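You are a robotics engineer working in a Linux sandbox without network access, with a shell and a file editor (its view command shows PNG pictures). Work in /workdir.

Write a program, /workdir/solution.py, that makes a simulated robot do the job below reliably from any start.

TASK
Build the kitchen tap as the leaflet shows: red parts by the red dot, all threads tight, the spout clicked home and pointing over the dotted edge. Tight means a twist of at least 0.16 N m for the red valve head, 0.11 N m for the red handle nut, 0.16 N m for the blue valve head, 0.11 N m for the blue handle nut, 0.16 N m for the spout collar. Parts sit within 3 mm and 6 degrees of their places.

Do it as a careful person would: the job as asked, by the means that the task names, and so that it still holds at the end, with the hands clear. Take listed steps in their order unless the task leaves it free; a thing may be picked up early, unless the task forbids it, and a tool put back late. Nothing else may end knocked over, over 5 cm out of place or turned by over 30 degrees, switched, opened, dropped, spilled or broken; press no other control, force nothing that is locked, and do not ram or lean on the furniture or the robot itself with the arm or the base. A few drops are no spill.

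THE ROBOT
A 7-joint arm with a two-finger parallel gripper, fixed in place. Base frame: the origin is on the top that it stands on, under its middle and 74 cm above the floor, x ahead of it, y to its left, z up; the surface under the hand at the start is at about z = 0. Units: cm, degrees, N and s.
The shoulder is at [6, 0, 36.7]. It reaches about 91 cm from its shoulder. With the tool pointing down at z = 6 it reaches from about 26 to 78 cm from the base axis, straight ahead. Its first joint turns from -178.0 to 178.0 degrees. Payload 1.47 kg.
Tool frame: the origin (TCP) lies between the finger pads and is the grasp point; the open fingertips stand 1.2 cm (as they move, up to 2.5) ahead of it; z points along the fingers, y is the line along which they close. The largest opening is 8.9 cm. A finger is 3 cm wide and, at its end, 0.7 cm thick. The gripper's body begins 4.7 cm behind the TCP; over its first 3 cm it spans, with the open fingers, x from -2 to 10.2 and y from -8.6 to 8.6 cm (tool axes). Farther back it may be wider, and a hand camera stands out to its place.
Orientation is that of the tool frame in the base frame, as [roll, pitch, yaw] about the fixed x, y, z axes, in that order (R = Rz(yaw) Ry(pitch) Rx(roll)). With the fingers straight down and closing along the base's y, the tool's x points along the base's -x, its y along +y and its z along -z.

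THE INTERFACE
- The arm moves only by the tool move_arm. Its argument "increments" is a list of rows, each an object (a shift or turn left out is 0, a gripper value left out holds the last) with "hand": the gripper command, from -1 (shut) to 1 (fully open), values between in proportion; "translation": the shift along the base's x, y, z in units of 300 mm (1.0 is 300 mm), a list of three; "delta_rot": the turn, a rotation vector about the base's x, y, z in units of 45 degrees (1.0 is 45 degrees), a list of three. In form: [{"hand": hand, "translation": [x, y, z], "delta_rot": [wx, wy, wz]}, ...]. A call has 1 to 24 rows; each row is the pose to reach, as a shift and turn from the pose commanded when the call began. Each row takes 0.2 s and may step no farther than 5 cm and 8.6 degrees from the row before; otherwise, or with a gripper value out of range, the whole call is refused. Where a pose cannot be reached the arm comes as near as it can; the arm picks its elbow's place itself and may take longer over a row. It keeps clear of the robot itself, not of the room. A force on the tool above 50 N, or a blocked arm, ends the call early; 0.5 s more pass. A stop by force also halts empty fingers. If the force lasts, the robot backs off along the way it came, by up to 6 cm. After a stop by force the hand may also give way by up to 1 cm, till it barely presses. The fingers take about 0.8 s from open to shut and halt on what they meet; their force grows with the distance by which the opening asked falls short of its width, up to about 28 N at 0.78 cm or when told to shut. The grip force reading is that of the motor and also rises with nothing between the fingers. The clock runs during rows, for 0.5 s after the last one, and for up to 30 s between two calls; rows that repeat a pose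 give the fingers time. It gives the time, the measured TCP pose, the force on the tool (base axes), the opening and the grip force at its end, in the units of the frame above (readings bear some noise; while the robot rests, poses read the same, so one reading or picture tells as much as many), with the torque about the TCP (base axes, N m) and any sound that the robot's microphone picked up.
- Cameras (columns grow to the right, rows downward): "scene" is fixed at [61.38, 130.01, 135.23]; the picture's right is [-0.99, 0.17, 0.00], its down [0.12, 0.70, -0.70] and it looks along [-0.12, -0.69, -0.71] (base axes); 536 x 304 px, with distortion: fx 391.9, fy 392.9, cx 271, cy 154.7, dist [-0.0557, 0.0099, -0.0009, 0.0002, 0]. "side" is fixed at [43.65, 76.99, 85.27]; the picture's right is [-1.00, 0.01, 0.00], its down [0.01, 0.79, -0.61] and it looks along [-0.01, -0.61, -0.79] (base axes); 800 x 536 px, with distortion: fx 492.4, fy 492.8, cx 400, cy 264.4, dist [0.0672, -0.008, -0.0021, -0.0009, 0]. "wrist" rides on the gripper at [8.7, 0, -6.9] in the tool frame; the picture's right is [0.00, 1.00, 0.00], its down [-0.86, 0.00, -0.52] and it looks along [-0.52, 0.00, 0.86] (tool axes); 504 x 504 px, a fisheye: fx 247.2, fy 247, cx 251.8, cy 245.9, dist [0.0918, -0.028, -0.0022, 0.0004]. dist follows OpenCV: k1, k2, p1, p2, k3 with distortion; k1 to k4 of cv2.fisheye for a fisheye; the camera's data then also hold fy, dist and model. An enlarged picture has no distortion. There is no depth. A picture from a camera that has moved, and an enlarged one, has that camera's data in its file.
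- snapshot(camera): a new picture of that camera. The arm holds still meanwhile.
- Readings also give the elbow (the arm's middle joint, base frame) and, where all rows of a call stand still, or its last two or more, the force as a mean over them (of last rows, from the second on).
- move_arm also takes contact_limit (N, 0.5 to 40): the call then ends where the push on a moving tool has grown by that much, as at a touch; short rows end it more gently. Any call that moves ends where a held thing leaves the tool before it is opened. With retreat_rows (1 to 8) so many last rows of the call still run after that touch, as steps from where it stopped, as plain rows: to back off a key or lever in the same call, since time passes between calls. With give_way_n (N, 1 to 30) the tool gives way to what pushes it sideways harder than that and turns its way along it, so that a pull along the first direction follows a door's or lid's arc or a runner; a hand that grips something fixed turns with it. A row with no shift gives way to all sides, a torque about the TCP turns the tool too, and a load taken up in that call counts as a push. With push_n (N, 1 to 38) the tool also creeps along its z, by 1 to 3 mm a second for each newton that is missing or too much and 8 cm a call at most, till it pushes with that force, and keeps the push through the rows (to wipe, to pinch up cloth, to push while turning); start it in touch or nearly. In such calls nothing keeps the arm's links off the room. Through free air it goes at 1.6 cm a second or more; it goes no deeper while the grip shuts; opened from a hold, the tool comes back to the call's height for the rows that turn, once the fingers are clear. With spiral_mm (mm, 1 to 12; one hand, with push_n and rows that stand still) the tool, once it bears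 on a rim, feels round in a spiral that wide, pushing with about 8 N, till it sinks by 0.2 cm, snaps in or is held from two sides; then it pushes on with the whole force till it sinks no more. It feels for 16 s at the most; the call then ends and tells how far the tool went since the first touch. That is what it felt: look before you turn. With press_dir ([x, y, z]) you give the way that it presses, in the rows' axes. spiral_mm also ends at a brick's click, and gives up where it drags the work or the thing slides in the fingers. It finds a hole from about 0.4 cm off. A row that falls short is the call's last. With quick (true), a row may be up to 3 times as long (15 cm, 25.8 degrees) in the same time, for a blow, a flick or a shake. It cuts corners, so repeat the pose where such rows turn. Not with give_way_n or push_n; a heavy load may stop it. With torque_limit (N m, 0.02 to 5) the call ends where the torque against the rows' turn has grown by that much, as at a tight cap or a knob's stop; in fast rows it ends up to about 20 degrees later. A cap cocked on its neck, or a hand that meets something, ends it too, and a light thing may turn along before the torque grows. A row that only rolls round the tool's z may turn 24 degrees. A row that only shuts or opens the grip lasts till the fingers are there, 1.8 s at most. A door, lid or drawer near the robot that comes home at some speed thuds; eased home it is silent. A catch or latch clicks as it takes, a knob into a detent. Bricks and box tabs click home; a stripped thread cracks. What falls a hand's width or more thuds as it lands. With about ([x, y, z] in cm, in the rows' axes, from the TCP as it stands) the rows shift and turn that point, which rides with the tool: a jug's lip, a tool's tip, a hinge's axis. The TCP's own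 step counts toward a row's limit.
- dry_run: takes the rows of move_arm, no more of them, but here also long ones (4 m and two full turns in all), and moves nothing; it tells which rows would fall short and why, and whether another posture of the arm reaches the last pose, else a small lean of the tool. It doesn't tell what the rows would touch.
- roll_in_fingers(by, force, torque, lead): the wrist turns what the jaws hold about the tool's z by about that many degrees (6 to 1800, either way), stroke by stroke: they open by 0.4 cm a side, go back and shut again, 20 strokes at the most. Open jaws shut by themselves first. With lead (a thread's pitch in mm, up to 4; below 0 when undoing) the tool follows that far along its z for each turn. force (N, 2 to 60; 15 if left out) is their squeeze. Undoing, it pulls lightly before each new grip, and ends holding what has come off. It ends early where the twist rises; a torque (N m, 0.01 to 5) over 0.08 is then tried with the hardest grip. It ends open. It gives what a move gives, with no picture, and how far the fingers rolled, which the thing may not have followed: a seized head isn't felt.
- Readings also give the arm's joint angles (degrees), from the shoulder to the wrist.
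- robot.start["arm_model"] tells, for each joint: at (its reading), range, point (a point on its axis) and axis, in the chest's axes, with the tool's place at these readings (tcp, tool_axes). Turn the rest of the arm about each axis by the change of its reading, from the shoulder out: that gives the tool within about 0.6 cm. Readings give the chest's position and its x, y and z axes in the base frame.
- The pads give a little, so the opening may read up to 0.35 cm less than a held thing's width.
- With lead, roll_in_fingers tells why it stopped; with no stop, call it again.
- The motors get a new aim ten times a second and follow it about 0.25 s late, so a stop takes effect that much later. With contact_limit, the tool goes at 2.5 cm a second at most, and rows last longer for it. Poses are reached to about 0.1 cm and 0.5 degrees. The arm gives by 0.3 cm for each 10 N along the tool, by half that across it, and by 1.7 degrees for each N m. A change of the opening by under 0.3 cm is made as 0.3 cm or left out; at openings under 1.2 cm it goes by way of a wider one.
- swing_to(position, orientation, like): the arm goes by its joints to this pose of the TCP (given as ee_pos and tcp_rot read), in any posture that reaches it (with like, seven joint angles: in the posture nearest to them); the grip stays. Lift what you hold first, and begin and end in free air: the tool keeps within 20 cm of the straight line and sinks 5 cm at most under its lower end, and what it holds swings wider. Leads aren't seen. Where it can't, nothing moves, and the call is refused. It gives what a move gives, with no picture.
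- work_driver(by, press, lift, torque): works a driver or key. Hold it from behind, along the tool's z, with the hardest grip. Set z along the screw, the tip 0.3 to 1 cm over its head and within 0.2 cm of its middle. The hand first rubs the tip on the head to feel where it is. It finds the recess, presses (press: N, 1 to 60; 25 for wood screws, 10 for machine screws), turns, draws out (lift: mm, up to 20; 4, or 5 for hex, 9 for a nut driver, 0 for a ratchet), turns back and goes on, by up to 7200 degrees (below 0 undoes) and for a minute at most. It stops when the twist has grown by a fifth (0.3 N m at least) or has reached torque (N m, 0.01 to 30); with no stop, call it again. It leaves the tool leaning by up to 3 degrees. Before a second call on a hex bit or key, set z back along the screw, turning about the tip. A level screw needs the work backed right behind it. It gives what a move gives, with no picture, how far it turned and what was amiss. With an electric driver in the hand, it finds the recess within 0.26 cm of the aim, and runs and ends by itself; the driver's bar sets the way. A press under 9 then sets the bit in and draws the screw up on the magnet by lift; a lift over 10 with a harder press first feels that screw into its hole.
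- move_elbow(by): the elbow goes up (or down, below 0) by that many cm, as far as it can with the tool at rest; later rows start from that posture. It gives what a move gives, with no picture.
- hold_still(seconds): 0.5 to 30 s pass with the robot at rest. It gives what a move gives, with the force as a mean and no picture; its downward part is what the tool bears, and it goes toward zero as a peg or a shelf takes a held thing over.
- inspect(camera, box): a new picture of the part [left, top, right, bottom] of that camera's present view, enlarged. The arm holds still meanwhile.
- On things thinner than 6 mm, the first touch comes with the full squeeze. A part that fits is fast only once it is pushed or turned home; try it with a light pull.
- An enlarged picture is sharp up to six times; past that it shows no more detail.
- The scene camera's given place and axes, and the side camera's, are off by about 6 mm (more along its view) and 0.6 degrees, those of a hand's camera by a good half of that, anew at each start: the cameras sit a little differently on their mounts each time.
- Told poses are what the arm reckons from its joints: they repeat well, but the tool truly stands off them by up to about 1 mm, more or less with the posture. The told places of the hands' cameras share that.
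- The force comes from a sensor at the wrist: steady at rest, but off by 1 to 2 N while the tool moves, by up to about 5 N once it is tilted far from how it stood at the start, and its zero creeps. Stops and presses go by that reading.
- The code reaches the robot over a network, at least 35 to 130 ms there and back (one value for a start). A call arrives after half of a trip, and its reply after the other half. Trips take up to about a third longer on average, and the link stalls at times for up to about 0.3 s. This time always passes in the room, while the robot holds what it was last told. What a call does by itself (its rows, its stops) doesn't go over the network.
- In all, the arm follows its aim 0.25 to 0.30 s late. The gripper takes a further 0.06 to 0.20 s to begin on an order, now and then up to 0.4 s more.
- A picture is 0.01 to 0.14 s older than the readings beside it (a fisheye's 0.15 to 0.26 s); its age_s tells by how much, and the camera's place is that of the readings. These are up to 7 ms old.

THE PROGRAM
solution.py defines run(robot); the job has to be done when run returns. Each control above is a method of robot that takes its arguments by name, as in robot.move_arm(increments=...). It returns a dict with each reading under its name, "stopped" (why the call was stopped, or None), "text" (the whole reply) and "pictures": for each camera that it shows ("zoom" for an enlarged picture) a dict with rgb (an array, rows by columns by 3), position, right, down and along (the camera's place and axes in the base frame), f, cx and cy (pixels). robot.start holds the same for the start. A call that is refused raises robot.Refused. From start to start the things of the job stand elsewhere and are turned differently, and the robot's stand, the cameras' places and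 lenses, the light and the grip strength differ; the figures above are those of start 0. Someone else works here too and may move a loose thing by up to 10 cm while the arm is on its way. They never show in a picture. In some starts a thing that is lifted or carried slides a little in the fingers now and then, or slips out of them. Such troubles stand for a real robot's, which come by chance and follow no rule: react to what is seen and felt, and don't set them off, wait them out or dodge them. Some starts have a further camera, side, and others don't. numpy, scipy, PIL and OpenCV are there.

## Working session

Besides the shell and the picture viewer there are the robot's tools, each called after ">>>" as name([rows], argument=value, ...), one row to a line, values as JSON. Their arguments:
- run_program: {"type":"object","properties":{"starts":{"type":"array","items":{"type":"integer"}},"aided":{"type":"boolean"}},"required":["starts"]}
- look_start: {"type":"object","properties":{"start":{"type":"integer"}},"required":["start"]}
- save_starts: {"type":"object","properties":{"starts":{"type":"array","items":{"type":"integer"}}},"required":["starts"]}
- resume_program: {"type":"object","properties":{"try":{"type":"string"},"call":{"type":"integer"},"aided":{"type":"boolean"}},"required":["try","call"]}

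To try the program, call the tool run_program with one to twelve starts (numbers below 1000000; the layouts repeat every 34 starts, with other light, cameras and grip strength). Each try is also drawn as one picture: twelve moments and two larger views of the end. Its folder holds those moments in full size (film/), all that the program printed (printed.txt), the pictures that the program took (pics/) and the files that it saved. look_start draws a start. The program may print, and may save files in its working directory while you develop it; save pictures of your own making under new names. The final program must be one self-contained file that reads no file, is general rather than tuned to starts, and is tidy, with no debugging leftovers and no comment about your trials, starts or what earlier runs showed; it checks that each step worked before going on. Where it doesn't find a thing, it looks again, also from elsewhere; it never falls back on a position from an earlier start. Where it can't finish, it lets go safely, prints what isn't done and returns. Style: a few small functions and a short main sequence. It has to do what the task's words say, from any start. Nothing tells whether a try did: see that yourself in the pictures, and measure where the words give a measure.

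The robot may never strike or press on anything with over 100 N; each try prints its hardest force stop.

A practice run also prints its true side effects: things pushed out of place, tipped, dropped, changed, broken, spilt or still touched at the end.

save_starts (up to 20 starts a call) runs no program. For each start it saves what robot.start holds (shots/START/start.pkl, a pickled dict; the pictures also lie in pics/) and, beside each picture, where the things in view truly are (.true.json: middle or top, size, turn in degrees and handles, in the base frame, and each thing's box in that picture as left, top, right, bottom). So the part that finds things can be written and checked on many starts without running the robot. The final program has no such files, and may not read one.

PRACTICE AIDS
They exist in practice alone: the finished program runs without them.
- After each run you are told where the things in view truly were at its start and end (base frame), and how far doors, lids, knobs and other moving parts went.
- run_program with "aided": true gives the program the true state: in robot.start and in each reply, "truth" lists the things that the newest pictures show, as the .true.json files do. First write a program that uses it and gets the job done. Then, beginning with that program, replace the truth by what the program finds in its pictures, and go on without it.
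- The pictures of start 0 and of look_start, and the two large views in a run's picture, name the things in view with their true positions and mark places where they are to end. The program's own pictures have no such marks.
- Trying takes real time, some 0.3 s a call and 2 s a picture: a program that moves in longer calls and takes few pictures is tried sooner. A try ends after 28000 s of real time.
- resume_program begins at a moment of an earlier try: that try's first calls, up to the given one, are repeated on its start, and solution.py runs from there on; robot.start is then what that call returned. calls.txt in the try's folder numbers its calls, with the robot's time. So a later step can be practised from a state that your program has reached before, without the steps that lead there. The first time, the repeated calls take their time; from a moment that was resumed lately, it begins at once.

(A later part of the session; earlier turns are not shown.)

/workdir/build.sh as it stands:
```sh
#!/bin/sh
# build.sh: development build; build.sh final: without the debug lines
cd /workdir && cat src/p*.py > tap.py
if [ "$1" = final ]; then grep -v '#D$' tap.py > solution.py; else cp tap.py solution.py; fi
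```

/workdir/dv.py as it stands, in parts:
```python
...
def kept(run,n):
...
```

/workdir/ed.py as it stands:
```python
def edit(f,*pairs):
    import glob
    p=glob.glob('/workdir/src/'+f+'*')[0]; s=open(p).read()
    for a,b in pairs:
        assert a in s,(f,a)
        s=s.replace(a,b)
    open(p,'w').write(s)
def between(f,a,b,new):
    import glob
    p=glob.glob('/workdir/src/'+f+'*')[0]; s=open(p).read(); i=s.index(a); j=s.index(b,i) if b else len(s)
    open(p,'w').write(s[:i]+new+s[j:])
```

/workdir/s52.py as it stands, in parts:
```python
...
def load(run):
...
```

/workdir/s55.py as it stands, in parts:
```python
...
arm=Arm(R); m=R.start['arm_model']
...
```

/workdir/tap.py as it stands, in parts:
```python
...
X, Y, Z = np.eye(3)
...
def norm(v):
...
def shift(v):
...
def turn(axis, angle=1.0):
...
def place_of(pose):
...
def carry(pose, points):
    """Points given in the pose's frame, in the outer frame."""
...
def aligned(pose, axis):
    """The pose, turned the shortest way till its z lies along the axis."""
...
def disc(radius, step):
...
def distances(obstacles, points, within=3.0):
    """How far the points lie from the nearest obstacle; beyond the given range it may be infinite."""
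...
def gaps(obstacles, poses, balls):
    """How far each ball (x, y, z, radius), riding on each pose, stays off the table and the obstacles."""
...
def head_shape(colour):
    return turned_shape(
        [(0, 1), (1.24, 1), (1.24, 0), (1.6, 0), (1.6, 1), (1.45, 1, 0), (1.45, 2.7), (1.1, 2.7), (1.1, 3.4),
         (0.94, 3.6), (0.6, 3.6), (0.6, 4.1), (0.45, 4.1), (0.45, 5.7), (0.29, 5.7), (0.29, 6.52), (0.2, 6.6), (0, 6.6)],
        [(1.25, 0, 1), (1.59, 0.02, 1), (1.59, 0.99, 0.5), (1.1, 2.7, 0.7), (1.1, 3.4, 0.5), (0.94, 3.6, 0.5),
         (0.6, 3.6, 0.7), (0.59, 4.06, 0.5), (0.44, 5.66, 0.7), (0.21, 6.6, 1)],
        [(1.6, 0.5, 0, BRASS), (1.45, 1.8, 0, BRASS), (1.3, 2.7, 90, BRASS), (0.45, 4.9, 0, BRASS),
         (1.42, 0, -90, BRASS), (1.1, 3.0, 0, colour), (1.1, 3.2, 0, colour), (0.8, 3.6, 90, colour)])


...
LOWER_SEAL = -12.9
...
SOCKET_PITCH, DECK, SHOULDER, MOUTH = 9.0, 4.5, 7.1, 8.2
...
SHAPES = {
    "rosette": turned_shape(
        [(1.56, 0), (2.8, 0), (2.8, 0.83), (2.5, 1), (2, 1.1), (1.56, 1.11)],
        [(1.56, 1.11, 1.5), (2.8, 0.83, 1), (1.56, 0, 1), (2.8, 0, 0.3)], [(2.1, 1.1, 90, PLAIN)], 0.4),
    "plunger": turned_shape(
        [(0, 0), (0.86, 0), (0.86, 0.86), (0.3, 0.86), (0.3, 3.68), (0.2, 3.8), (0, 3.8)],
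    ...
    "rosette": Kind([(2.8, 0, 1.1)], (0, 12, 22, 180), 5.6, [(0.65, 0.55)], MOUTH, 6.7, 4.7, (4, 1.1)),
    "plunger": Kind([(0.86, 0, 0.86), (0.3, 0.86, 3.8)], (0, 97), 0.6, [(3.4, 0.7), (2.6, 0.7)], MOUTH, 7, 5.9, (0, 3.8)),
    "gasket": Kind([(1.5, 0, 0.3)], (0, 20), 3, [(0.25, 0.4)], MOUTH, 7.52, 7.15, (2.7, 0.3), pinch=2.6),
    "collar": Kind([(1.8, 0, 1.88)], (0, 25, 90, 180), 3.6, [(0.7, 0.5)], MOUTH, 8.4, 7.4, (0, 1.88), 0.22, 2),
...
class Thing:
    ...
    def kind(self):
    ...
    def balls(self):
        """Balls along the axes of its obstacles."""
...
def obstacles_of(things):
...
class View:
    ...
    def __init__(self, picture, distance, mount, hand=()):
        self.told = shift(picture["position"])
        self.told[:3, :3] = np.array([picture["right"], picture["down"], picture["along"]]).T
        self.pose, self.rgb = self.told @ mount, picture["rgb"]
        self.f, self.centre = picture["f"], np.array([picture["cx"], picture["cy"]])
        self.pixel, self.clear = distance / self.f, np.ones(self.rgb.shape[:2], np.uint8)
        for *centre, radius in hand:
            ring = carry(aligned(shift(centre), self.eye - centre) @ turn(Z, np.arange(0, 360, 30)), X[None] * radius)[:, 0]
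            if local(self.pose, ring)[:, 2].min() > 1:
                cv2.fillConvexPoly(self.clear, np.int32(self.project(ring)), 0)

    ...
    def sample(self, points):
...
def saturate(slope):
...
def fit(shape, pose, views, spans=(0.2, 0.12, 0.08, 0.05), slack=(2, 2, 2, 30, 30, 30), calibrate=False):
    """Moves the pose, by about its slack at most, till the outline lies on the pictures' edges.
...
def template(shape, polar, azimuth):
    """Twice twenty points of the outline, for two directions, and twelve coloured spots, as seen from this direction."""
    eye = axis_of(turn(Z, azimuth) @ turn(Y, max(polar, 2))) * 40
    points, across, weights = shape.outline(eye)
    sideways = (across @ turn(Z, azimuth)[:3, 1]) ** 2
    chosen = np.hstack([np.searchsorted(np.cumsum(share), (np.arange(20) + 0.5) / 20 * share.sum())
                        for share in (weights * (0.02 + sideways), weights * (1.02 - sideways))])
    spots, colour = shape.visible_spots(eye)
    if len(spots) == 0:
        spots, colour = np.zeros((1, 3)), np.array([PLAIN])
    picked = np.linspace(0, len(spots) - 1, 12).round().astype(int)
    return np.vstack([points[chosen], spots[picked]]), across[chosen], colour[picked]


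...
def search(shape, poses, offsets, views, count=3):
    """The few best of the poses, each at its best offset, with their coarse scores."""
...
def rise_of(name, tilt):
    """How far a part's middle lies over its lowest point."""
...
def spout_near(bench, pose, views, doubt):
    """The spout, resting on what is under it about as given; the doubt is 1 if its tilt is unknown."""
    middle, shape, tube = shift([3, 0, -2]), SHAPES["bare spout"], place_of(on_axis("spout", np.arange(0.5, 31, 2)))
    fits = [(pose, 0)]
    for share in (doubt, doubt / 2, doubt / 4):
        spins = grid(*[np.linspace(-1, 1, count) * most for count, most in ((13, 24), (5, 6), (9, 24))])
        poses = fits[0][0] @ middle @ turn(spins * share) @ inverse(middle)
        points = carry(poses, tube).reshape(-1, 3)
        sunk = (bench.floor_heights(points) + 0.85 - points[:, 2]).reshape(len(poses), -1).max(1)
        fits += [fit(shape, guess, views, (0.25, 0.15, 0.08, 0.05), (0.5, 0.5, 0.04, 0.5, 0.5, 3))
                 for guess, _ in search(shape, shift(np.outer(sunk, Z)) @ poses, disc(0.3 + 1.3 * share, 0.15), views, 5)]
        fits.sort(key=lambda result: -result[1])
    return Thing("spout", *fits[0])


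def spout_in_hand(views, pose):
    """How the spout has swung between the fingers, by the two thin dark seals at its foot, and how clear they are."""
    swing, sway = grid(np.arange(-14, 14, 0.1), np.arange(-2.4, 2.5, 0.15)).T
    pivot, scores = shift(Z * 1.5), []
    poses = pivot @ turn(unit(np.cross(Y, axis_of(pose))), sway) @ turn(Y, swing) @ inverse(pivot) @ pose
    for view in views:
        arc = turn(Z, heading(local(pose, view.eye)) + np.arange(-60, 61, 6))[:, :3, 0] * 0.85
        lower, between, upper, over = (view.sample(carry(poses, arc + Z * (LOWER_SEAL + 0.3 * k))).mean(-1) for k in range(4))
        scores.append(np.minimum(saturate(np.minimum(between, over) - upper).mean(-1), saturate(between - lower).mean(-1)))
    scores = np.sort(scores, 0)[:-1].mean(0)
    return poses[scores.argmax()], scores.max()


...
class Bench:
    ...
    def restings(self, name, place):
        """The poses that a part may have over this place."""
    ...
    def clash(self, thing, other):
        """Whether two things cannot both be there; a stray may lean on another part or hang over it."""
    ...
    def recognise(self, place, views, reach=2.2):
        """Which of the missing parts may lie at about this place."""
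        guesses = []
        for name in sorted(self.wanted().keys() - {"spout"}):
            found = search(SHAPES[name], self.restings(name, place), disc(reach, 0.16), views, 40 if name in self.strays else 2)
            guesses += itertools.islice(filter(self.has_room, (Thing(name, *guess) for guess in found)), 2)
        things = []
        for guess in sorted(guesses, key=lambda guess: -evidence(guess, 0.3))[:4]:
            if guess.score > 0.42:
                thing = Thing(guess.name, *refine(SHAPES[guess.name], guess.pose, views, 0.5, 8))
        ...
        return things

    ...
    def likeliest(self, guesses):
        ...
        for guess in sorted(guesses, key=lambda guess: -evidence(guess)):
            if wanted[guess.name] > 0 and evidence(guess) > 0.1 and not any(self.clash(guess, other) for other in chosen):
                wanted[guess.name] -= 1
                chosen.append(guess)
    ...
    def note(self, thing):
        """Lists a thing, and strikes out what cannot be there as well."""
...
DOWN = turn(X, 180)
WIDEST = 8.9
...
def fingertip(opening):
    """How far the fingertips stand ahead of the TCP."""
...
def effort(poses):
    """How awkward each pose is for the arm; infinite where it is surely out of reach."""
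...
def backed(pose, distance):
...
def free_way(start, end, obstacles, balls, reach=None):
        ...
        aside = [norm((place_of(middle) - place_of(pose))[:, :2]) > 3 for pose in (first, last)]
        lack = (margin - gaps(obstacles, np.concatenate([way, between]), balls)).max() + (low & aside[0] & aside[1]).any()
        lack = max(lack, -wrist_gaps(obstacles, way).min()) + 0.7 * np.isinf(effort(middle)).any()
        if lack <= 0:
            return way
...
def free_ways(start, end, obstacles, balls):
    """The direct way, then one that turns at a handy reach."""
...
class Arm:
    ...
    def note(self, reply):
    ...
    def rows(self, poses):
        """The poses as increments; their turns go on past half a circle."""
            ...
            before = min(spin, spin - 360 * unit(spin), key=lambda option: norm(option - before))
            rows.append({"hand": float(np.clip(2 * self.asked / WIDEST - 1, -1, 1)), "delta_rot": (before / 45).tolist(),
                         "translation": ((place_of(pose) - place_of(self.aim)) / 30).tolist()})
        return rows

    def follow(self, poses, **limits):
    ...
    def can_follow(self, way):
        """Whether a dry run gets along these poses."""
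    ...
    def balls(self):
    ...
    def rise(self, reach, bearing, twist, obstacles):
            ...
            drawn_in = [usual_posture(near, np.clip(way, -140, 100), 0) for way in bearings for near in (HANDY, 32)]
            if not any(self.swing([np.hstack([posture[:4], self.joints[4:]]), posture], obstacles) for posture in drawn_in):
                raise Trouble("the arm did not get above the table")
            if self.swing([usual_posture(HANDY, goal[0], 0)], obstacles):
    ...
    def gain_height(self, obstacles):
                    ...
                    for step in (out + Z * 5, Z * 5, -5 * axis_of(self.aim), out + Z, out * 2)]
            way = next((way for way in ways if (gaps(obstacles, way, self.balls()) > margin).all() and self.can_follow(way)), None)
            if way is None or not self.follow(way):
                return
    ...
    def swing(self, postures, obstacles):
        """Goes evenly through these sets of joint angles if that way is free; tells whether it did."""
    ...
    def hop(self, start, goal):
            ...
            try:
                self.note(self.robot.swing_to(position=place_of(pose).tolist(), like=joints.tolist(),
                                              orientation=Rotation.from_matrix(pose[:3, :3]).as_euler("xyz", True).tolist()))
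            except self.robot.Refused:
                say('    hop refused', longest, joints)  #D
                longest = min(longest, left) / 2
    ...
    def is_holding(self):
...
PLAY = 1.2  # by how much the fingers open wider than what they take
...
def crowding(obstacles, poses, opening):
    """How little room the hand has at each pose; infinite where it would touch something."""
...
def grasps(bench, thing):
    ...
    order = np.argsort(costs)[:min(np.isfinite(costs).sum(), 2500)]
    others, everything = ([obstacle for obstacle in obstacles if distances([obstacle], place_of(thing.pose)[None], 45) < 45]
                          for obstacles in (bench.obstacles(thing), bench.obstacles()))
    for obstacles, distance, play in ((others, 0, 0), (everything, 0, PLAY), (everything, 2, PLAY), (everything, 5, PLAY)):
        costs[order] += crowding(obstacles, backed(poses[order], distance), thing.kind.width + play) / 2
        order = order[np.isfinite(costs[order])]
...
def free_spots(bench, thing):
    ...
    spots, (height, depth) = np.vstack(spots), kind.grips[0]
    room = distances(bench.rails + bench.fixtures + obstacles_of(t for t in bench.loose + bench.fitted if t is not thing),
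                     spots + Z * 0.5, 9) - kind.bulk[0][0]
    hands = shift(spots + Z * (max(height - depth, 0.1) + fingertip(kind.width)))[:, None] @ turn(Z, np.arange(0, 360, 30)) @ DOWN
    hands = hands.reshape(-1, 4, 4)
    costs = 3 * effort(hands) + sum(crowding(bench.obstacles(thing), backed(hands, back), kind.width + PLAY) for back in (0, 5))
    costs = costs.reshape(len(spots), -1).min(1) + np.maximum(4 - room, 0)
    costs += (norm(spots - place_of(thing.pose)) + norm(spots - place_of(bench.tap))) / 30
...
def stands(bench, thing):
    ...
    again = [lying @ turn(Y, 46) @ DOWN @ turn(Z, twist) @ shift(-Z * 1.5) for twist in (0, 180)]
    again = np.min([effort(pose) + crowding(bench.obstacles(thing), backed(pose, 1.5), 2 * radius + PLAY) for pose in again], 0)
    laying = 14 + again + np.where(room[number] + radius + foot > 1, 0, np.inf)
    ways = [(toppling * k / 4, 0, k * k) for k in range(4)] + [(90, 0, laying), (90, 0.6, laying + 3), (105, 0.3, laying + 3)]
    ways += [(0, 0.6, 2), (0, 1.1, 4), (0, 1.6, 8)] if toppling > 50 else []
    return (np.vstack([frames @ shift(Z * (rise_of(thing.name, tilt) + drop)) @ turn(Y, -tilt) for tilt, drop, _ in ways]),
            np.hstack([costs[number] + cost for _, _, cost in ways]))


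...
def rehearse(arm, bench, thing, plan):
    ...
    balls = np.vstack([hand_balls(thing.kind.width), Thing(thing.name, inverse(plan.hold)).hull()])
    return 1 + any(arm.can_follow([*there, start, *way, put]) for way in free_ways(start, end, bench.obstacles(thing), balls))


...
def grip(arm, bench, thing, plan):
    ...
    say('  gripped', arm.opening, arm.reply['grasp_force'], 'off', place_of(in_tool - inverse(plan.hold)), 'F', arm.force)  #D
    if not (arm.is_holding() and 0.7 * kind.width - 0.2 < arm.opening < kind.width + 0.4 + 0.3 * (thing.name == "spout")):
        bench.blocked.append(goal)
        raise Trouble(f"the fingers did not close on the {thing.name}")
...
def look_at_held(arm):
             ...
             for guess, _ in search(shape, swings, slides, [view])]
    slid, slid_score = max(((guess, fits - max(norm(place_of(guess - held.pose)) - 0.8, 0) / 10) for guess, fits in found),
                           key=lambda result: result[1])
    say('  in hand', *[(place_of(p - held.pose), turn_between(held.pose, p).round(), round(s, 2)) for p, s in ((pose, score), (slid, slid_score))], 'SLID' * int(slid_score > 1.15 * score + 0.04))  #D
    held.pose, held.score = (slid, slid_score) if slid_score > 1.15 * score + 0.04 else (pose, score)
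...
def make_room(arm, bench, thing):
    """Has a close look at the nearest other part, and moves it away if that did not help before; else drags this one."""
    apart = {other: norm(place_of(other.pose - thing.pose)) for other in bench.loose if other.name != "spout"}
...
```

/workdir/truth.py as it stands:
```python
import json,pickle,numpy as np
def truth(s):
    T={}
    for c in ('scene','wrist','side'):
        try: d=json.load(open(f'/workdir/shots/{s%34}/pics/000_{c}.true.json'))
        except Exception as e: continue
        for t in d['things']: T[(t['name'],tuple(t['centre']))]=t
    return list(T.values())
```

```bash
cd /workdir && cat > e1.py <<'E'
from ed import *
edit('p2',
("""         (0.94, 3.6), (0.6, 3.6), (0.6, 4.1), (0.45, 4.1), (0.45, 5.7), (0.29, 5.7), (0.29, 6.52), (0.2, 6.6), (0, 6.6)],""",
"""         (0.94, 3.6), (0.6, 3.6), (0.6, 4.1), (0.45, 4.1), (0.45, 5.7), (0.29, 5.7), (0.29, 6.52), (0.2, 6.6),
         (0, 6.6)],"""),
("""[(3.4, 0.7), (2.6, 0.7)], MOUTH,""","""[(3.4, 0.7), (2.6, 0.7)],
                    MOUTH,"""))
edit('p3',
("""            ring = carry(aligned(shift(centre), self.eye - centre) @ turn(Z, np.arange(0, 360, 30)), X[None] * radius)[:, 0]
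""","""            facing = aligned(shift(centre), self.eye - centre)
            ring = carry(facing @ turn(Z, np.arange(0, 360, 30)), X[None] * radius)[:, 0]
"""),
("Twice twenty points of the outline, for two directions, and twelve coloured spots, as seen from this direction.",
 "Twenty points of the outline for each of two directions, and twelve coloured spots, as seen from there."))
edit('p4',
("""        fits += [fit(shape, guess, views, (0.25, 0.15, 0.08, 0.05), (0.5, 0.5, 0.04, 0.5, 0.5, 3))
                 for guess, _ in search(shape, shift(np.outer(sunk, Z)) @ poses, disc(0.3 + 1.3 * share, 0.15), views, 5)]
""","""        found = search(shape, shift(np.outer(sunk, Z)) @ poses, disc(0.3 + 1.3 * share, 0.15), views, 5)
        fits += [fit(shape, guess, views, (0.25, 0.15, 0.08, 0.05), (0.5, 0.5, 0.04, 0.5, 0.5, 3))
                 for guess, _ in found]
"""),
("""        lower, between, upper, over = (view.sample(carry(poses, arc + Z * (LOWER_SEAL + 0.3 * k))).mean(-1) for k in range(4))
        scores.append(np.minimum(saturate(np.minimum(between, over) - upper).mean(-1), saturate(between - lower).mean(-1)))
""","""        arcs = [carry(poses, arc + Z * (LOWER_SEAL + 0.3 * k)) for k in range(4)]
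        lower, between, upper, over = (view.sample(points).mean(-1) for points in arcs)
        scores.append(saturate(np.array([np.minimum(between, over) - upper, between - lower])).mean(-1).min(0))
"""),
("""            found = search(SHAPES[name], self.restings(name, place), disc(reach, 0.16), views, 40 if name in self.strays else 2)
""","""            count = 40 if name in self.strays else 2
            found = search(SHAPES[name], self.restings(name, place), disc(reach, 0.16), views, count)
"""),
("""and not any(self.clash(guess, other) for other in chosen):""","""and not any(self.clash(guess, t) for t in chosen):"""))
edit('p5',
("""        lack = (margin - gaps(obstacles, np.concatenate([way, between]), balls)).max() + (low & aside[0] & aside[1]).any()
""","""        lack = (margin - gaps(obstacles, np.concatenate([way, between]), balls)).max()
        lack += (low & aside[0] & aside[1]).any()
"""),
("""            rows.append({"hand": float(np.clip(2 * self.asked / WIDEST - 1, -1, 1)), "delta_rot": (before / 45).tolist(),
                         "translation": ((place_of(pose) - place_of(self.aim)) / 30).tolist()})
""","""            rows.append({"hand": float(np.clip(2 * self.asked / WIDEST - 1, -1, 1)),
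                         "translation": ((place_of(pose) - place_of(self.aim)) / 30).tolist(),
                         "delta_rot": (before / 45).tolist()})
"""),
("""            if not any(self.swing([np.hstack([posture[:4], self.joints[4:]]), posture], obstacles) for posture in drawn_in):
""","""            if not any(self.swing([np.hstack([stop[:4], self.joints[4:]]), stop], obstacles) for stop in drawn_in):
"""),
("""            way = next((way for way in ways if (gaps(obstacles, way, self.balls()) > margin).all() and self.can_follow(way)), None)
""","""            free = (way for way in ways if (gaps(obstacles, way, self.balls()) > margin).all())
            way = next(filter(self.can_follow, free), None)
"""),
("""            try:
                self.note(self.robot.swing_to(position=place_of(pose).tolist(), like=joints.tolist(),
                                              orientation=Rotation.from_matrix(pose[:3, :3]).as_euler("xyz", True).tolist()))
""","""            angles = Rotation.from_matrix(pose[:3, :3]).as_euler("xyz", degrees=True)
            try:
                self.note(self.robot.swing_to(position=place_of(pose).tolist(), orientation=angles.tolist(),
                                              like=joints.tolist()))
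"""))
edit('p7',
("""    others, everything = ([obstacle for obstacle in obstacles if distances([obstacle], place_of(thing.pose)[None], 45) < 45]
                          for obstacles in (bench.obstacles(thing), bench.obstacles()))
    for obstacles, distance, play in ((others, 0, 0), (everything, 0, PLAY), (everything, 2, PLAY), (everything, 5, PLAY)):
""","""    others, everything = ([near for near in obstacles if distances([near], place_of(thing.pose)[None], 45) < 45]
                          for obstacles in (bench.obstacles(thing), bench.obstacles()))
    for obstacles, distance, play in [(others, 0, 0)] + [(everything, distance, PLAY) for distance in (0, 2, 5)]:
"""),
("""    room = distances(bench.rails + bench.fixtures + obstacles_of(t for t in bench.loose + bench.fitted if t is not thing),
                     spots + Z * 0.5, 9) - kind.bulk[0][0]
    hands = shift(spots + Z * (max(height - depth, 0.1) + fingertip(kind.width)))[:, None] @ turn(Z, np.arange(0, 360, 30)) @ DOWN
    hands = hands.reshape(-1, 4, 4)
    costs = 3 * effort(hands) + sum(crowding(bench.obstacles(thing), backed(hands, back), kind.width + PLAY) for back in (0, 5))
""","""    others = obstacles_of(other for other in bench.loose + bench.fitted if other is not thing)
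    room = distances(bench.rails + bench.fixtures + others, spots + Z * 0.5, 9) - kind.bulk[0][0]
    hands = shift(spots + Z * (max(height - depth, 0.1) + fingertip(kind.width)))
    hands = (hands[:, None] @ turn(Z, np.arange(0, 360, 30)) @ DOWN).reshape(-1, 4, 4)
    costs = sum(crowding(bench.obstacles(thing), backed(hands, back), kind.width + PLAY) for back in (0, 5))
    costs += 3 * effort(hands)
"""),
("""    again = np.min([effort(pose) + crowding(bench.obstacles(thing), backed(pose, 1.5), 2 * radius + PLAY) for pose in again], 0)
""","""    again = np.min([effort(pose) + crowding(bench.obstacles(thing), backed(pose, 1.5), 2 * radius + PLAY)
                    for pose in again], 0)
"""),
("""    ways = [(toppling * k / 4, 0, k * k) for k in range(4)] + [(90, 0, laying), (90, 0.6, laying + 3), (105, 0.3, laying + 3)]
""","""    ways = [(toppling * k / 4, 0, k * k) for k in range(4)]  # tilt, height of release, cost
    ways += [(90, 0, laying), (90, 0.6, laying + 3), (105, 0.3, laying + 3)]
"""),
("""    return (np.vstack([frames @ shift(Z * (rise_of(thing.name, tilt) + drop)) @ turn(Y, -tilt) for tilt, drop, _ in ways]),
            np.hstack([costs[number] + cost for _, _, cost in ways]))
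""","""    poses = [frames @ shift(Z * (rise_of(thing.name, tilt) + drop)) @ turn(Y, -tilt) for tilt, drop, _ in ways]
    return np.vstack(poses), np.hstack([costs[number] + cost for _, _, cost in ways])
"""),
("""    return 1 + any(arm.can_follow([*there, start, *way, put]) for way in free_ways(start, end, bench.obstacles(thing), balls))
""","""    ways = free_ways(start, end, bench.obstacles(thing), balls)
    return 1 + any(arm.can_follow([*there, start, *way, put]) for way in ways)
"""))
edit('p8',
("""    if not (arm.is_holding() and 0.7 * kind.width - 0.2 < arm.opening < kind.width + 0.4 + 0.3 * (thing.name == "spout")):
""","""    widest = kind.width + (0.7 if thing.name == "spout" else 0.4)
    if not (arm.is_holding() and 0.7 * kind.width - 0.2 < arm.opening < widest):
"""),
("""    slid, slid_score = max(((guess, fits - max(norm(place_of(guess - held.pose)) - 0.8, 0) / 10) for guess, fits in found),
                           key=lambda result: result[1])
""","""    found = [(guess, fits - max(norm(place_of(guess - held.pose)) - 0.8, 0) / 10) for guess, fits in found]
    slid, slid_score = max(found, key=lambda result: result[1])
"""),
("Has a close look at the nearest other part, and moves it away if that did not help before; else drags this one.",
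 "Looks closely at the nearest other part, moves it away if that did not help, or else drags this one."))
E
./py e1.py; ./build.sh;  grep -v '#D$' tap.py | awk 'length>120{print NR": "$0}'; ./py -m pyflakes tap.py 2>&1 | head; ./py s59.py | grep -A2 "^228\|^[0-9]*$" | head -8; ./py - <<'E'
from dv import *
import glob
r='029_start92'
ks=[k for k in range(200) if glob.glob(f'runs/{r}/k/{k:03d}.pkl') and pickle.load(open(f'runs/{r}/k/{k:03d}.pkl','rb'))['name']=='spout' and pickle.load(open(f'runs/{r}/k/{k:03d}.pkl','rb'))['tag']=='held']
print(ks); vs=[kept(r,k) for k in ks[:3]]; print(spout_in_hand([v for _,v in vs],vs[0][0].pose)[1])
E
```

```text
python3.13: No module named pyflakes
76
102.0 6.863252092771857 [ 24.65 -20.64   3.78   0.18  -1.04  70.9 ] [-2.07 -0.    0.26]
102.0 7.004660280315798 [ 24.49 -21.75   3.78   0.2   -1.04  72.  ] [-2.17  0.    0.75]
--
228
23.6 [ 24.49 -21.75   3.78   0.2   -1.04  72.  ] [ 29.65 -16.55   4.23  10.23   6.28 -58.45] 89.99999999999999
23.62 [ 24.49 -21.75   3.78   0.2   -1.04  72.  ] [ 29.55 -18.84   4.23  -9.03   7.9   48.84] 89.99999999999999
--
[97, 98, 99]
0.83951117583462
```

```bash
cd /workdir && echo '{}' > skip.json && echo "2700 22" > limit.txt && cp -r src src_bak11 && du -sh runs && df -h /workdir | tail -1
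```

```text
16G	runs
/dev/vda        252G   18G   64G  22% /
```

>>> run_program(starts=[186,156,113,106,127,114,128,129,102,120])

```text
start 186: the program ran to its end; ended at 1759 s after 1262 calls; force stops 0; side effects: none; picture: runs/034_start186/film.png
truly, at the start (base frame, cm): chrome rosette middle [21.1, 17.5, 0.6], turned 152.0 degrees; fibre gasket middle [17.0, 7.2, 2.2], turned -90.0 degrees; chrome rosette middle [35.2, -10.9, 1.8], turned 10.0 degrees; fibre gasket middle [17.0, -0.3, 2.2], turned -90.0 degrees; chrome rosette middle [34.2, 18.5, 0.6], turned -169.0 degrees; fibre gasket middle [17.0, -7.8, 2.2], turned -90.0 degrees; valve plunger middle [26.7, 1.5, 3.1], turned -36.0 degrees; chrome shroud middle [21.1, -32.3, 2.8], turned -177.0 degrees; cross handle middle [25.0, -51.2, 2.0], turned -90.0 degrees; valve plunger middle [21.0, 2.1, 3.1], turned 82.0 degrees; chrome shroud middle [42.4, -55.1, 2.0], turned 96.0 degrees; cross handle middle [25.0, -60.2, 2.0], turned -90.0 degrees; red valve head middle [17.2, -19.2, 1.3], turned -178.0 degrees; red handle nut middle [35.3, -64.0, 2.0], turned -89.0 degrees; blue valve head middle [25.0, -9.5, 4.5], turned -90.0 degrees; blue handle nut middle [17.3, -58.2, 2.0], turned -90.0 degrees
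truly, at the end (base frame, cm): chrome rosette middle [32.3, -30.0, 5.3], turned 61.0 degrees; fibre gasket middle [32.2, -21.0, 7.3], turned -165.0 degrees; chrome rosette middle [32.3, -21.0, 5.3], turned 10.0 degrees; fibre gasket middle [32.2, -39.1, 7.3], turned -178.0 degrees; chrome rosette middle [32.2, -39.1, 5.3], turned 102.0 degrees; fibre gasket middle [32.2, -30.0, 7.2], turned -120.0 degrees; valve plunger middle [32.2, -39.0, 7.8], turned -96.0 degrees; chrome shroud middle [32.3, -39.0, 8.6], turned 138.0 degrees; cross handle middle [32.2, -21.0, 12.3], turned -90.0 degrees; valve plunger middle [32.2, -21.0, 7.8], turned 22.0 degrees; chrome shroud middle [32.2, -21.0, 8.6], turned 75.0 degrees; cross handle middle [32.2, -39.0, 12.3], turned -1.0 degrees; red valve head middle [32.2, -21.0, 10.7], turned 33.0 degrees; red handle nut middle [35.3, -64.0, 2.0], turned -89.0 degrees; blue valve head middle [32.2, -39.0, 10.7], turned 72.0 degrees; blue handle nut middle [32.2, -39.0, 13.9], turned -60.0 degrees
Trying again: the gasket has slid in the fingers
Trying again: the gasket has slid in the fingers
dev limit

start 156: the program ran to its end; ended at 1629 s after 1254 calls; force stops 0; side effects: tap shroud1 is still touched; picture: runs/034_start156/film.png
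truly, at the start (base frame, cm): chrome rosette middle [30.7, 18.0, 0.6], turned -122.0 degrees; fibre gasket middle [17.0, 7.2, 2.2], turned -90.0 degrees; chrome rosette middle [33.0, -0.3, 1.8], turned -90.0 degrees; fibre gasket middle [17.0, -0.3, 2.2], turned -90.0 degrees; chrome rosette middle [33.0, -8.8, 1.8], turned -90.0 degrees; fibre gasket middle [17.0, -7.8, 2.2], turned -90.0 degrees; valve plunger middle [25.1, -4.8, 3.1], turned -55.0 degrees; chrome shroud middle [42.0, -59.0, 2.0], turned 95.0 degrees; cross handle middle [25.0, -51.2, 2.0], turned -90.0 degrees; valve plunger middle [21.1, -0.9, 3.1], turned -89.0 degrees; chrome shroud middle [40.9, -50.9, 2.8], turned -9.0 degrees; cross handle middle [25.0, -60.2, 2.0], turned -90.0 degrees; red valve head middle [33.6, 6.0, 2.3], turned -24.0 degrees; red handle nut middle [18.1, -24.3, 0.8], turned 45.0 degrees; blue valve head middle [25.0, -9.5, 4.5], turned -90.0 degrees; blue handle nut middle [17.3, -58.2, 2.0], turned -90.0 degrees
truly, at the end (base frame, cm): chrome rosette middle [32.2, -21.0, 5.3], turned 148.0 degrees; fibre gasket middle [32.2, -30.0, 7.2], turned 150.0 degrees; chrome rosette middle [32.2, -30.0, 5.3], turned -105.0 degrees; fibre gasket middle [32.2, -21.0, 7.3], turned -89.0 degrees; chrome rosette middle [32.3, -39.0, 5.2], turned -135.0 degrees; fibre gasket middle [32.3, -39.1, 7.3], turned -120.0 degrees; valve plunger middle [32.1, -21.0, 7.8], turned -115.0 degrees; chrome shroud middle [42.0, -59.0, 2.0], turned 95.0 degrees; cross handle middle [25.0, -51.2, 2.0], turned -90.0 degrees; valve plunger middle [32.3, -39.0, 7.8], turned -159.0 degrees; chrome shroud middle [32.2, -39.0, 8.5], turned -10.0 degrees; cross handle middle [25.0, -60.2,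 2.0], turned -90.0 degrees; red valve head middle [32.2, -21.0, 10.7], turned -95.0 degrees; red handle nut middle [18.1, -24.3, 0.8], turned 45.0 degrees; blue valve head middle [32.2, -39.0, 10.7], turned 70.0 degrees; blue handle nut middle [17.3, -58.2, 2.0], turned -90.0 degrees
Trying again: the plunger does not go on
Trying again: the arm did not get there
The gasket has slipped out
dev limit

start 113: the program ran to its end; ended at 1559 s after 1372 calls; force stops 0; side effects: none; picture: runs/034_start113/film.png
truly, at the start (base frame, cm): chrome rosette middle [32.3, 5.4, 1.8], turned -86.0 degrees; fibre gasket middle [17.0, 7.2, 2.2], turned -90.0 degrees; chrome rosette middle [35.9, 16.9, 0.6], turned -118.0 degrees; fibre gasket middle [17.0, -0.3, 2.2], turned -90.0 degrees; chrome rosette middle [11.8, -22.0, 0.6], turned -66.0 degrees; fibre gasket middle [17.0, -7.8, 2.2], turned -90.0 degrees; valve plunger middle [27.7, -4.6, 3.1], turned -21.0 degrees; chrome shroud middle [41.5, -63.1, 2.8], turned -123.0 degrees; cross handle middle [25.0, -51.2, 2.0], turned -90.0 degrees; valve plunger middle [23.7, -0.1, 3.1], turned 3.0 degrees; chrome shroud middle [40.4, -46.0, 2.1], turned 126.0 degrees; cross handle middle [25.0, -60.2, 2.0], turned -90.0 degrees; red valve head middle [22.6, 16.3, 1.3], turned 167.0 degrees; red handle nut middle [20.4, -76.6, 0.8], turned 5.0 degrees; blue valve head middle [25.0, -9.5, 4.5], turned -90.0 degrees; blue handle nut middle [17.3, -58.2, 2.0], turned -90.0 degrees
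truly, at the end (base frame, cm): chrome rosette middle [32.2, -30.0, 5.3], turned -147.0 degrees; fibre gasket middle [32.2, -30.0, 7.3], turned -166.0 degrees; chrome rosette middle [32.2, -21.0, 5.3], turned 152.0 degrees; fibre gasket middle [32.2, -39.1, 7.3], turned -150.0 degrees; chrome rosette middle [32.2, -39.1, 5.3], turned -51.0 degrees; fibre gasket middle [32.2, -21.0, 7.3], turned -104.0 degrees; valve plunger middle [32.3, -21.0, 7.8], turned -52.0 degrees; chrome shroud middle [41.5, -63.1, 2.8], turned -123.0 degrees; cross handle middle [25.0, -51.2, 2.0], turned -90.0 degrees; valve plunger middle [32.2, -39.0, 7.8], turned -57.0 degrees; chrome shroud middle [40.4, -46.0, 2.1], turned 126.0 degrees; cross handle middle [25.0, -60.2, 2.0], turned -90.0 degrees; red valve head middle [22.6, 16.3, 1.3], turned 167.0 degrees; red handle nut middle [34.6, -53.8, 2.0], turned -11.0 degrees; blue valve head middle [25.0, -9.5, 4.5], turned -90.0 degrees; blue handle nut middle [17.3, -58.2, 2.0], turned -90.0 degrees
Trying again: the gasket has slid in the fingers
Looking for the collar again
Looking for the collar again
Looking for the collar again
Looking for the collar again
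Looking for the collar again
Looking for the collar again
dev limit

start 106: the program ran to its end; ended at 1661 s after 1209 calls; force stops 0; side effects: none; picture: runs/034_start106/film.png
truly, at the start (base frame, cm): chrome rosette middle [16.2, 34.9, 1.3], turned -168.0 degrees; fibre gasket middle [17.0, 57.2, 2.2], turned -90.0 degrees; chrome rosette middle [7.0, 42.8, 0.6], turned 44.0 degrees; fibre gasket middle [17.0, 49.7, 2.2], turned -90.0 degrees; chrome rosette middle [7.0, 65.8, 0.6], turned -179.0 degrees; fibre gasket middle [17.0, 42.2, 2.2], turned -90.0 degrees; valve plunger middle [22.9, 50.9, 3.1], turned -118.0 degrees; chrome shroud middle [36.9, -4.1, 4.0], turned -89.0 degrees; cross handle middle [25.0, -1.2, 2.0], turned -90.0 degrees; valve plunger middle [25.0, 46.5, 3.1], turned -90.0 degrees; chrome shroud middle [37.4, -12.1, 4.0], turned -120.0 degrees; cross handle middle [25.0, -10.2, 2.0], turned -90.0 degrees; red valve head middle [32.7, 55.6, 2.3], turned -132.0 degrees; red handle nut middle [23.4, -26.3, 0.8], turned -46.0 degrees; blue valve head middle [25.0, 40.5, 4.5], turned -90.0 degrees; blue handle nut middle [17.3, -8.2, 2.0], turned -90.0 degrees
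truly, at the end (base frame, cm): chrome rosette middle [32.2, 20.0, 5.3], turned 135.0 degrees; fibre gasket middle [32.2, 29.1, 7.3], turned -119.0 degrees; chrome rosette middle [32.3, 11.0, 5.3], turned -16.0 degrees; fibre gasket middle [32.2, 11.0, 7.3], turned -135.0 degrees; chrome rosette middle [32.3, 29.1, 5.3], turned 136.0 degrees; fibre gasket middle [32.2, 20.0, 7.3], turned -135.0 degrees; valve plunger middle [32.2, 29.0, 7.8], turned -148.0 degrees; chrome shroud middle [32.2, 29.0, 8.6], turned -44.0 degrees; cross handle middle [32.2, 11.1, 12.3], turned 0.0 degrees; valve plunger middle [32.2, 11.1, 7.8], turned -135.0 degrees; chrome shroud middle [32.2, 11.0, 8.6], turned -16.0 degrees; cross handle middle [32.2, 29.0, 12.3], turned -90.0 degrees; red valve head middle [32.2, 29.0, 10.7], turned -126.0 degrees; red handle nut middle [23.4, -26.3, 0.8], turned -46.0 degrees; blue valve head middle [32.2, 11.0, 10.7], turned 67.0 degrees; blue handle nut middle [32.2, 11.0, 14.2], turned 14.0 degrees
dev limit

start 127: the program ran to its end; ended at 1474 s after 1128 calls; force stops 0; side effects: none; picture: runs/034_start127/film.png
truly, at the start (base frame, cm): chrome rosette middle [72.5, 24.0, 1.6], turned 41.0 degrees; fibre gasket middle [56.0, 32.0, 2.2], turned -135.0 degrees; chrome rosette middle [51.0, 10.8, 1.8], turned 46.0 degrees; fibre gasket middle [50.7, 26.7, 2.2], turned -135.0 degrees; chrome rosette middle [31.7, 11.7, 0.6], turned 162.0 degrees; fibre gasket middle [45.4, 21.4, 2.2], turned -135.0 degrees; valve plunger middle [56.4, 15.5, 3.1], turned 100.0 degrees; chrome shroud middle [37.9, -22.6, 2.8], turned 174.0 degrees; cross handle middle [20.4, -15.0, 2.0], turned -135.0 degrees; valve plunger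 middle [51.4, 20.3, 3.1], turned 88.0 degrees; chrome shroud middle [-0.7, -31.0, 2.8], turned -159.0 degrees; cross handle middle [14.0, -21.3, 2.0], turned -135.0 degrees; red valve head middle [38.2, 23.5, 1.5], turned 57.0 degrees; red handle nut middle [29.0, -28.1, 0.8], turned -10.0 degrees; blue valve head middle [46.9, 17.2, 2.3], turned 134.0 degrees; blue handle nut middle [10.0, -14.5, 2.0], turned -135.0 degrees
truly, at the end (base frame, cm): chrome rosette middle [40.5, -5.1, 5.3], turned 10.0 degrees; fibre gasket middle [40.5, -5.1, 7.2], turned 180.0 degrees; chrome rosette middle [34.1, -11.4, 5.3], turned -44.0 degrees; fibre gasket middle [34.1, -11.4, 7.3], turned 180.0 degrees; chrome rosette middle [46.9, 1.3, 5.3], turned 173.0 degrees; fibre gasket middle [46.9, 1.3, 7.3], turned 164.0 degrees; valve plunger middle [46.8, 1.3, 7.8], turned 84.0 degrees; chrome shroud middle [34.6, -24.7, 2.1], turned 118.0 degrees; cross handle middle [20.4, -15.0, 2.0], turned -135.0 degrees; valve plunger middle [34.1, -11.4, 7.8], turned 43.0 degrees; chrome shroud middle [-0.7, -31.0, 2.8], turned -159.0 degrees; cross handle middle [14.0, -21.3, 2.0], turned -135.0 degrees; red valve head middle [46.8, 1.3, 10.7], turned 160.0 degrees; red handle nut middle [29.0, -28.1, 0.8], turned -10.0 degrees; blue valve head middle [34.1, -11.4, 10.7], turned 179.0 degrees; blue handle nut middle [10.0, -14.5, 2.0], turned -135.0 degrees
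Trying again: the rosette is no longer where it was
Looking for the rosette again
Trying again: the arm did not get there
The blue head has slipped out
Trying again: the arm did not get there
The shroud has slipped out
dev limit

start 114: the program ran to its end; ended at 1601 s after 1111 calls; force stops 0; side effects: none; picture: runs/034_start114/film.png
truly, at the start (base frame, cm): chrome rosette middle [32.3, 63.0, 1.8], turned -15.0 degrees; fibre gasket middle [17.0, 67.2, 2.2], turned -90.0 degrees; chrome rosette middle [0.9, 71.5, 0.6], turned 41.0 degrees; fibre gasket middle [17.0, 59.7, 2.2], turned -90.0 degrees; chrome rosette middle [4.0, 48.8, 0.6], turned 64.0 degrees; fibre gasket middle [17.0, 52.2, 2.2], turned -90.0 degrees; valve plunger middle [25.0, 62.9, 3.1], turned -90.0 degrees; chrome shroud middle [40.7, -5.4, 2.8], turned -157.0 degrees; cross handle middle [25.0, 8.8, 2.0], turned -90.0 degrees; valve plunger middle [25.0, 56.5, 3.1], turned -90.0 degrees; chrome shroud middle [35.2, 9.8, 4.0], turned 83.0 degrees; cross handle middle [25.0, -0.2, 2.0], turned -90.0 degrees; red valve head middle [26.4, 77.1, 1.3], turned -88.0 degrees; red handle nut middle [41.4, 4.4, 0.8], turned -51.0 degrees; blue valve head middle [25.0, 50.5, 4.5], turned -90.0 degrees; blue handle nut middle [17.3, 1.8, 2.0], turned -90.0 degrees
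truly, at the end (base frame, cm): chrome rosette middle [32.2, 21.0, 5.3], turned -31.0 degrees; fibre gasket middle [32.2, 21.0, 7.3], turned -120.0 degrees; chrome rosette middle [32.2, 39.1, 5.3], turned 11.0 degrees; fibre gasket middle [32.2, 30.0, 7.3], turned -120.0 degrees; chrome rosette middle [32.2, 30.0, 5.3], turned 19.0 degrees; fibre gasket middle [32.2, 39.0, 7.3], turned -106.0 degrees; valve plunger middle [32.2, 21.1, 7.8], turned -120.0 degrees; chrome shroud middle [32.2, 39.0, 8.6], turned -67.0 degrees; cross handle middle [32.1, 21.0, 12.3], turned -90.0 degrees; valve plunger middle [32.2, 39.0, 7.8], turned -105.0 degrees; chrome shroud middle [32.2, 21.0, 8.6], turned 113.0 degrees; cross handle middle [32.2, 39.0, 12.3], turned -90.0 degrees; red valve head middle [32.2, 39.0, 10.7], turned -51.0 degrees; red handle nut middle [41.4, 4.4, 0.8], turned -51.0 degrees; blue valve head middle [32.2, 21.0, 10.7], turned 79.0 degrees; blue handle nut middle [32.2, 21.0, 14.2], turned -35.0 degrees
dev limit

start 128: the program ran to its end; ended at 1487 s after 1125 calls; force stops 0; side effects: tap handle0 is still touched; picture: runs/034_start128/film.png
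truly, at the start (base frame, cm): chrome rosette middle [35.6, 70.6, 1.8], turned -85.0 degrees; fibre gasket middle [17.0, 67.2, 2.2], turned -90.0 degrees; chrome rosette middle [31.9, 61.3, 1.8], turned 167.0 degrees; fibre gasket middle [17.0, 59.7, 2.2], turned -90.0 degrees; chrome rosette middle [2.6, 46.3, 0.6], turned -173.0 degrees; fibre gasket middle [17.0, 52.2, 2.2], turned -90.0 degrees; valve plunger middle [21.3, 58.6, 3.1], turned -162.0 degrees; chrome shroud middle [39.7, -7.5, 3.3], turned 170.0 degrees; cross handle middle [25.0, 8.8, 2.0], turned -90.0 degrees; valve plunger middle [25.0, 56.5, 3.1], turned -90.0 degrees; chrome shroud middle [42.5, 8.2, 2.8], turned 113.0 degrees; cross handle middle [25.0, -0.2, 2.0], turned -90.0 degrees; red valve head middle [8.9, 75.2, 1.3], turned 118.0 degrees; red handle nut middle [19.3, 20.1, 0.8], turned 105.0 degrees; blue valve head middle [25.0, 50.5, 4.5], turned -90.0 degrees; blue handle nut middle [17.3, 1.8, 2.0], turned -90.0 degrees
truly, at the end (base frame, cm): chrome rosette middle [32.3, 39.0, 5.3], turned -85.0 degrees; fibre gasket middle [32.2, 21.0, 7.3], turned -120.0 degrees; chrome rosette middle [32.3, 21.0, 5.3], turned 150.0 degrees; fibre gasket middle [32.3, 30.0, 7.3], turned -120.0 degrees; chrome rosette middle [32.2, 30.0, 5.3], turned 142.0 degrees; fibre gasket middle [32.2, 39.0, 7.3], turned -105.0 degrees; valve plunger middle [32.3, 39.0, 7.8], turned -177.0 degrees; chrome shroud middle [32.2, 21.0, 8.6], turned -129.0 degrees; cross handle middle [32.2, 39.0, 12.3], turned 0.0 degrees; valve plunger middle [32.3, 21.0, 7.8], turned -120.0 degrees; chrome shroud middle [32.2, 39.0, 8.6], turned 158.0 degrees; cross handle middle [32.2, 21.0, 12.3], turned -90.0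 degrees; red valve head middle [32.2, 39.0, 10.7], turned 34.0 degrees; red handle nut middle [19.3, 20.1, 0.8], turned 105.0 degrees; blue valve head middle [32.2, 21.0, 10.7], turned 79.0 degrees; blue handle nut middle [17.3, 1.8, 2.0], turned -90.0 degrees
dev limit

start 129: the program ran to its end; ended at 813 s after 812 calls; force stops 0; side effects: none; picture: runs/034_start129/film.png
truly, at the start (base frame, cm): chrome rosette middle [66.5, 19.3, 1.8], turned 164.0 degrees; fibre gasket middle [66.6, 42.6, 2.2], turned -135.0 degrees; chrome rosette middle [43.4, 17.5, 0.6], turned 131.0 degrees; fibre gasket middle [61.3, 37.3, 2.2], turned -135.0 degrees; chrome rosette middle [42.6, 33.0, 0.6], turned -158.0 degrees; fibre gasket middle [56.0, 32.0, 2.2], turned -135.0 degrees; valve plunger middle [66.1, 35.6, 3.1], turned -5.0 degrees; chrome shroud middle [17.2, -28.6, 2.0], turned -55.0 degrees; cross handle middle [31.0, -4.4, 2.0], turned -135.0 degrees; valve plunger middle [67.8, 31.1, 3.1], turned 48.0 degrees; chrome shroud middle [42.4, -14.9, 2.8], turned 85.0 degrees; cross handle middle [24.6, -10.7, 2.0], turned -135.0 degrees; red valve head middle [48.0, 38.6, 1.3], turned -149.0 degrees; red handle nut middle [48.0, 26.4, 0.8], turned 116.0 degrees; blue valve head middle [62.7, 25.2, 2.3], turned -3.0 degrees; blue handle nut middle [20.6, -3.9, 2.0], turned -135.0 degrees
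truly, at the end (base frame, cm): chrome rosette middle [57.5, 11.9, 5.3], turned 165.0 degrees; fibre gasket middle [66.6, 42.6, 2.2], turned -135.0 degrees; chrome rosette middle [44.8, -0.8, 5.3], turned 116.0 degrees; fibre gasket middle [61.3, 37.3, 2.2], turned -135.0 degrees; chrome rosette middle [51.1, 5.5, 5.3], turned 158.0 degrees; fibre gasket middle [56.0, 32.0, 2.2], turned -135.0 degrees; valve plunger middle [66.1, 35.6, 3.1], turned -5.0 degrees; chrome shroud middle [17.2, -28.6, 2.0], turned -55.0 degrees; cross handle middle [31.0, -4.4, 2.0], turned -135.0 degrees; valve plunger middle [67.8, 31.1, 3.1], turned 48.0 degrees; chrome shroud middle [42.4, -14.9, 2.8], turned 85.0 degrees; cross handle middle [24.6, -10.7, 2.0], turned -135.0 degrees; red valve head middle [48.0, 38.6, 1.3], turned -149.0 degrees; red handle nut middle [48.0, 26.4, 0.8], turned 116.0 degrees; blue valve head middle [62.7, 25.2, 2.3], turned -3.0 degrees; blue handle nut middle [20.6, -3.9, 2.0], turned -135.0 degrees
The rosette has slipped out over its socket
Trying again: the rosette has come off the tap
Looking for the rosette again
Looking for the rosette again
Looking for the rosette again
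Looking for the rosette again
Cannot finish: the rosette is nowhere to be seen. Not done: rosette by the red dot, plunger by the blue dot, plunger by the red dot, gasket by the blue dot, gasket in the middle, gasket by the red dot, collar in the middle, blue head by the blue dot, red head by the red dot, shroud by the blue dot, shroud by the red dot, handle by the blue dot, handle by the red dot, blue nut by the blue dot, red nut by the red dot, spout in the middle.

start 102: the program ran to its end; ended at 1328 s after 1188 calls; force stops 0; side effects: none; picture: runs/034_start102/film.png
truly, at the start (base frame, cm): chrome rosette middle [41.8, 43.0, 0.6], turned 83.0 degrees; fibre gasket middle [52.5, 28.4, 2.2], turned -135.0 degrees; chrome rosette middle [26.9, 21.2, 0.6], turned 96.0 degrees; fibre gasket middle [47.2, 23.1, 2.2], turned -135.0 degrees; chrome rosette middle [50.9, 4.5, 1.8], turned 82.0 degrees; fibre gasket middle [41.9, 17.8, 2.2], turned -135.0 degrees; valve plunger middle [53.5, 12.5, 3.1], turned -144.0 degrees; chrome shroud middle [34.0, -25.3, 2.8], turned -157.0 degrees; cross handle middle [16.8, -18.5, 2.0], turned -135.0 degrees; valve plunger middle [51.9, 20.2, 3.1], turned -166.0 degrees; chrome shroud middle [10.2, -43.6, 3.3], turned 42.0 degrees; cross handle middle [10.5, -24.9, 2.0], turned -135.0 degrees; red valve head middle [35.0, 4.5, 1.3], turned -82.0 degrees; red handle nut middle [28.6, -2.1, 0.8], turned -2.0 degrees; blue valve head middle [43.6, 12.4, 2.3], turned 52.0 degrees; blue handle nut middle [6.4, -18.0, 2.0], turned -135.0 degrees
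truly, at the end (base frame, cm): chrome rosette middle [37.0, -8.6, 5.3], turned 23.0 degrees; fibre gasket middle [36.9, -8.6, 7.2], turned 178.0 degrees; chrome rosette middle [43.3, -2.2, 5.3], turned 50.0 degrees; fibre gasket middle [43.3, -2.3, 7.3], turned -165.0 degrees; chrome rosette middle [30.5, -15.0, 5.3], turned 52.0 degrees; fibre gasket middle [30.6, -15.0, 7.3], turned 165.0 degrees; valve plunger middle [30.5, -15.0, 7.8], turned 171.0 degrees; chrome shroud middle [34.0, -25.3, 2.8], turned -157.0 degrees; cross handle middle [16.8, -18.5, 2.0], turned -135.0 degrees; valve plunger middle [43.3, -2.2, 7.8], turned 165.0 degrees; chrome shroud middle [10.2, -43.6, 3.3], turned 42.0 degrees; cross handle middle [10.5, -24.9, 2.0], turned -135.0 degrees; red valve head middle [34.7, 4.1, 1.1], turned -88.0 degrees; red handle nut middle [28.6, -2.1, 0.8], turned -2.0 degrees; blue valve head middle [37.4, 4.0, 1.5], turned 147.0 degrees; blue handle nut middle [6.4, -18.0, 2.0], turned -135.0 degrees
Trying again: the gasket has slid in the fingers
Trying again: the arm did not get there
The blue head has slipped out
Looking for the blue head again
Looking for the blue head again
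Looking for the blue head again
Looking for the blue head again
Looking for the blue head again
dev limit

start 120: the program ran to its end; ended at 1527 s after 1170 calls; force stops 0; side effects: tap nut blue is still touched; picture: runs/034_start120/film.png
truly, at the start (base frame, cm): chrome rosette middle [33.7, 69.1, 1.8], turned 85.0 degrees; fibre gasket middle [17.0, 67.2, 2.2], turned -90.0 degrees; chrome rosette middle [12.3, 41.5, 0.6], turned -21.0 degrees; fibre gasket middle [17.0, 59.7, 2.2], turned -90.0 degrees; chrome rosette middle [33.0, 51.2, 1.8], turned -90.0 degrees; fibre gasket middle [17.0, 52.2, 2.2], turned -90.0 degrees; valve plunger middle [21.0, 55.9, 3.1], turned -172.0 degrees; chrome shroud middle [35.9, 10.1, 4.0], turned 173.0 degrees; cross handle middle [25.0, 8.8, 2.0], turned -90.0 degrees; valve plunger middle [26.9, 58.5, 3.1], turned 141.0 degrees; chrome shroud middle [40.7, -6.1, 2.8], turned -77.0 degrees; cross handle middle [25.0, -0.2, 2.0], turned -90.0 degrees; red valve head middle [15.6, 79.0, 1.3], turned 134.0 degrees; red handle nut middle [39.9, 18.7, 0.8], turned -111.0 degrees; blue valve head middle [27.0, 51.5, 2.3], turned -76.0 degrees; blue handle nut middle [17.3, 1.8, 2.0], turned -90.0 degrees
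truly, at the end (base frame, cm): chrome rosette middle [32.3, 39.0, 5.3], turned 70.0 degrees; fibre gasket middle [32.2, 21.0, 7.3], turned -121.0 degrees; chrome rosette middle [32.3, 30.0, 5.3], turned -51.0 degrees; fibre gasket middle [32.2, 30.0, 7.2], turned -120.0 degrees; chrome rosette middle [32.2, 21.0, 5.3], turned -75.0 degrees; fibre gasket middle [32.2, 39.0, 7.3], turned -106.0 degrees; valve plunger middle [32.2, 39.0, 7.8], turned 173.0 degrees; chrome shroud middle [32.2, 21.0, 8.6], turned -156.0 degrees; cross handle middle [32.3, 39.0, 12.3], turned 0.0 degrees; valve plunger middle [32.2, 21.0, 7.8], turned 111.0 degrees; chrome shroud middle [32.2, 39.0, 8.6], turned 14.0 degrees; cross handle middle [32.2, 21.0, 12.3], turned -91.0 degrees; red valve head middle [32.2, 39.0, 10.7], turned -46.0 degrees; red handle nut middle [39.9, 18.7, 0.8], turned -111.0 degrees; blue valve head middle [32.2, 21.0, 10.7], turned -55.0 degrees; blue handle nut middle [32.3, 21.0, 15.9], turned -45.0 degrees
dev limit
```

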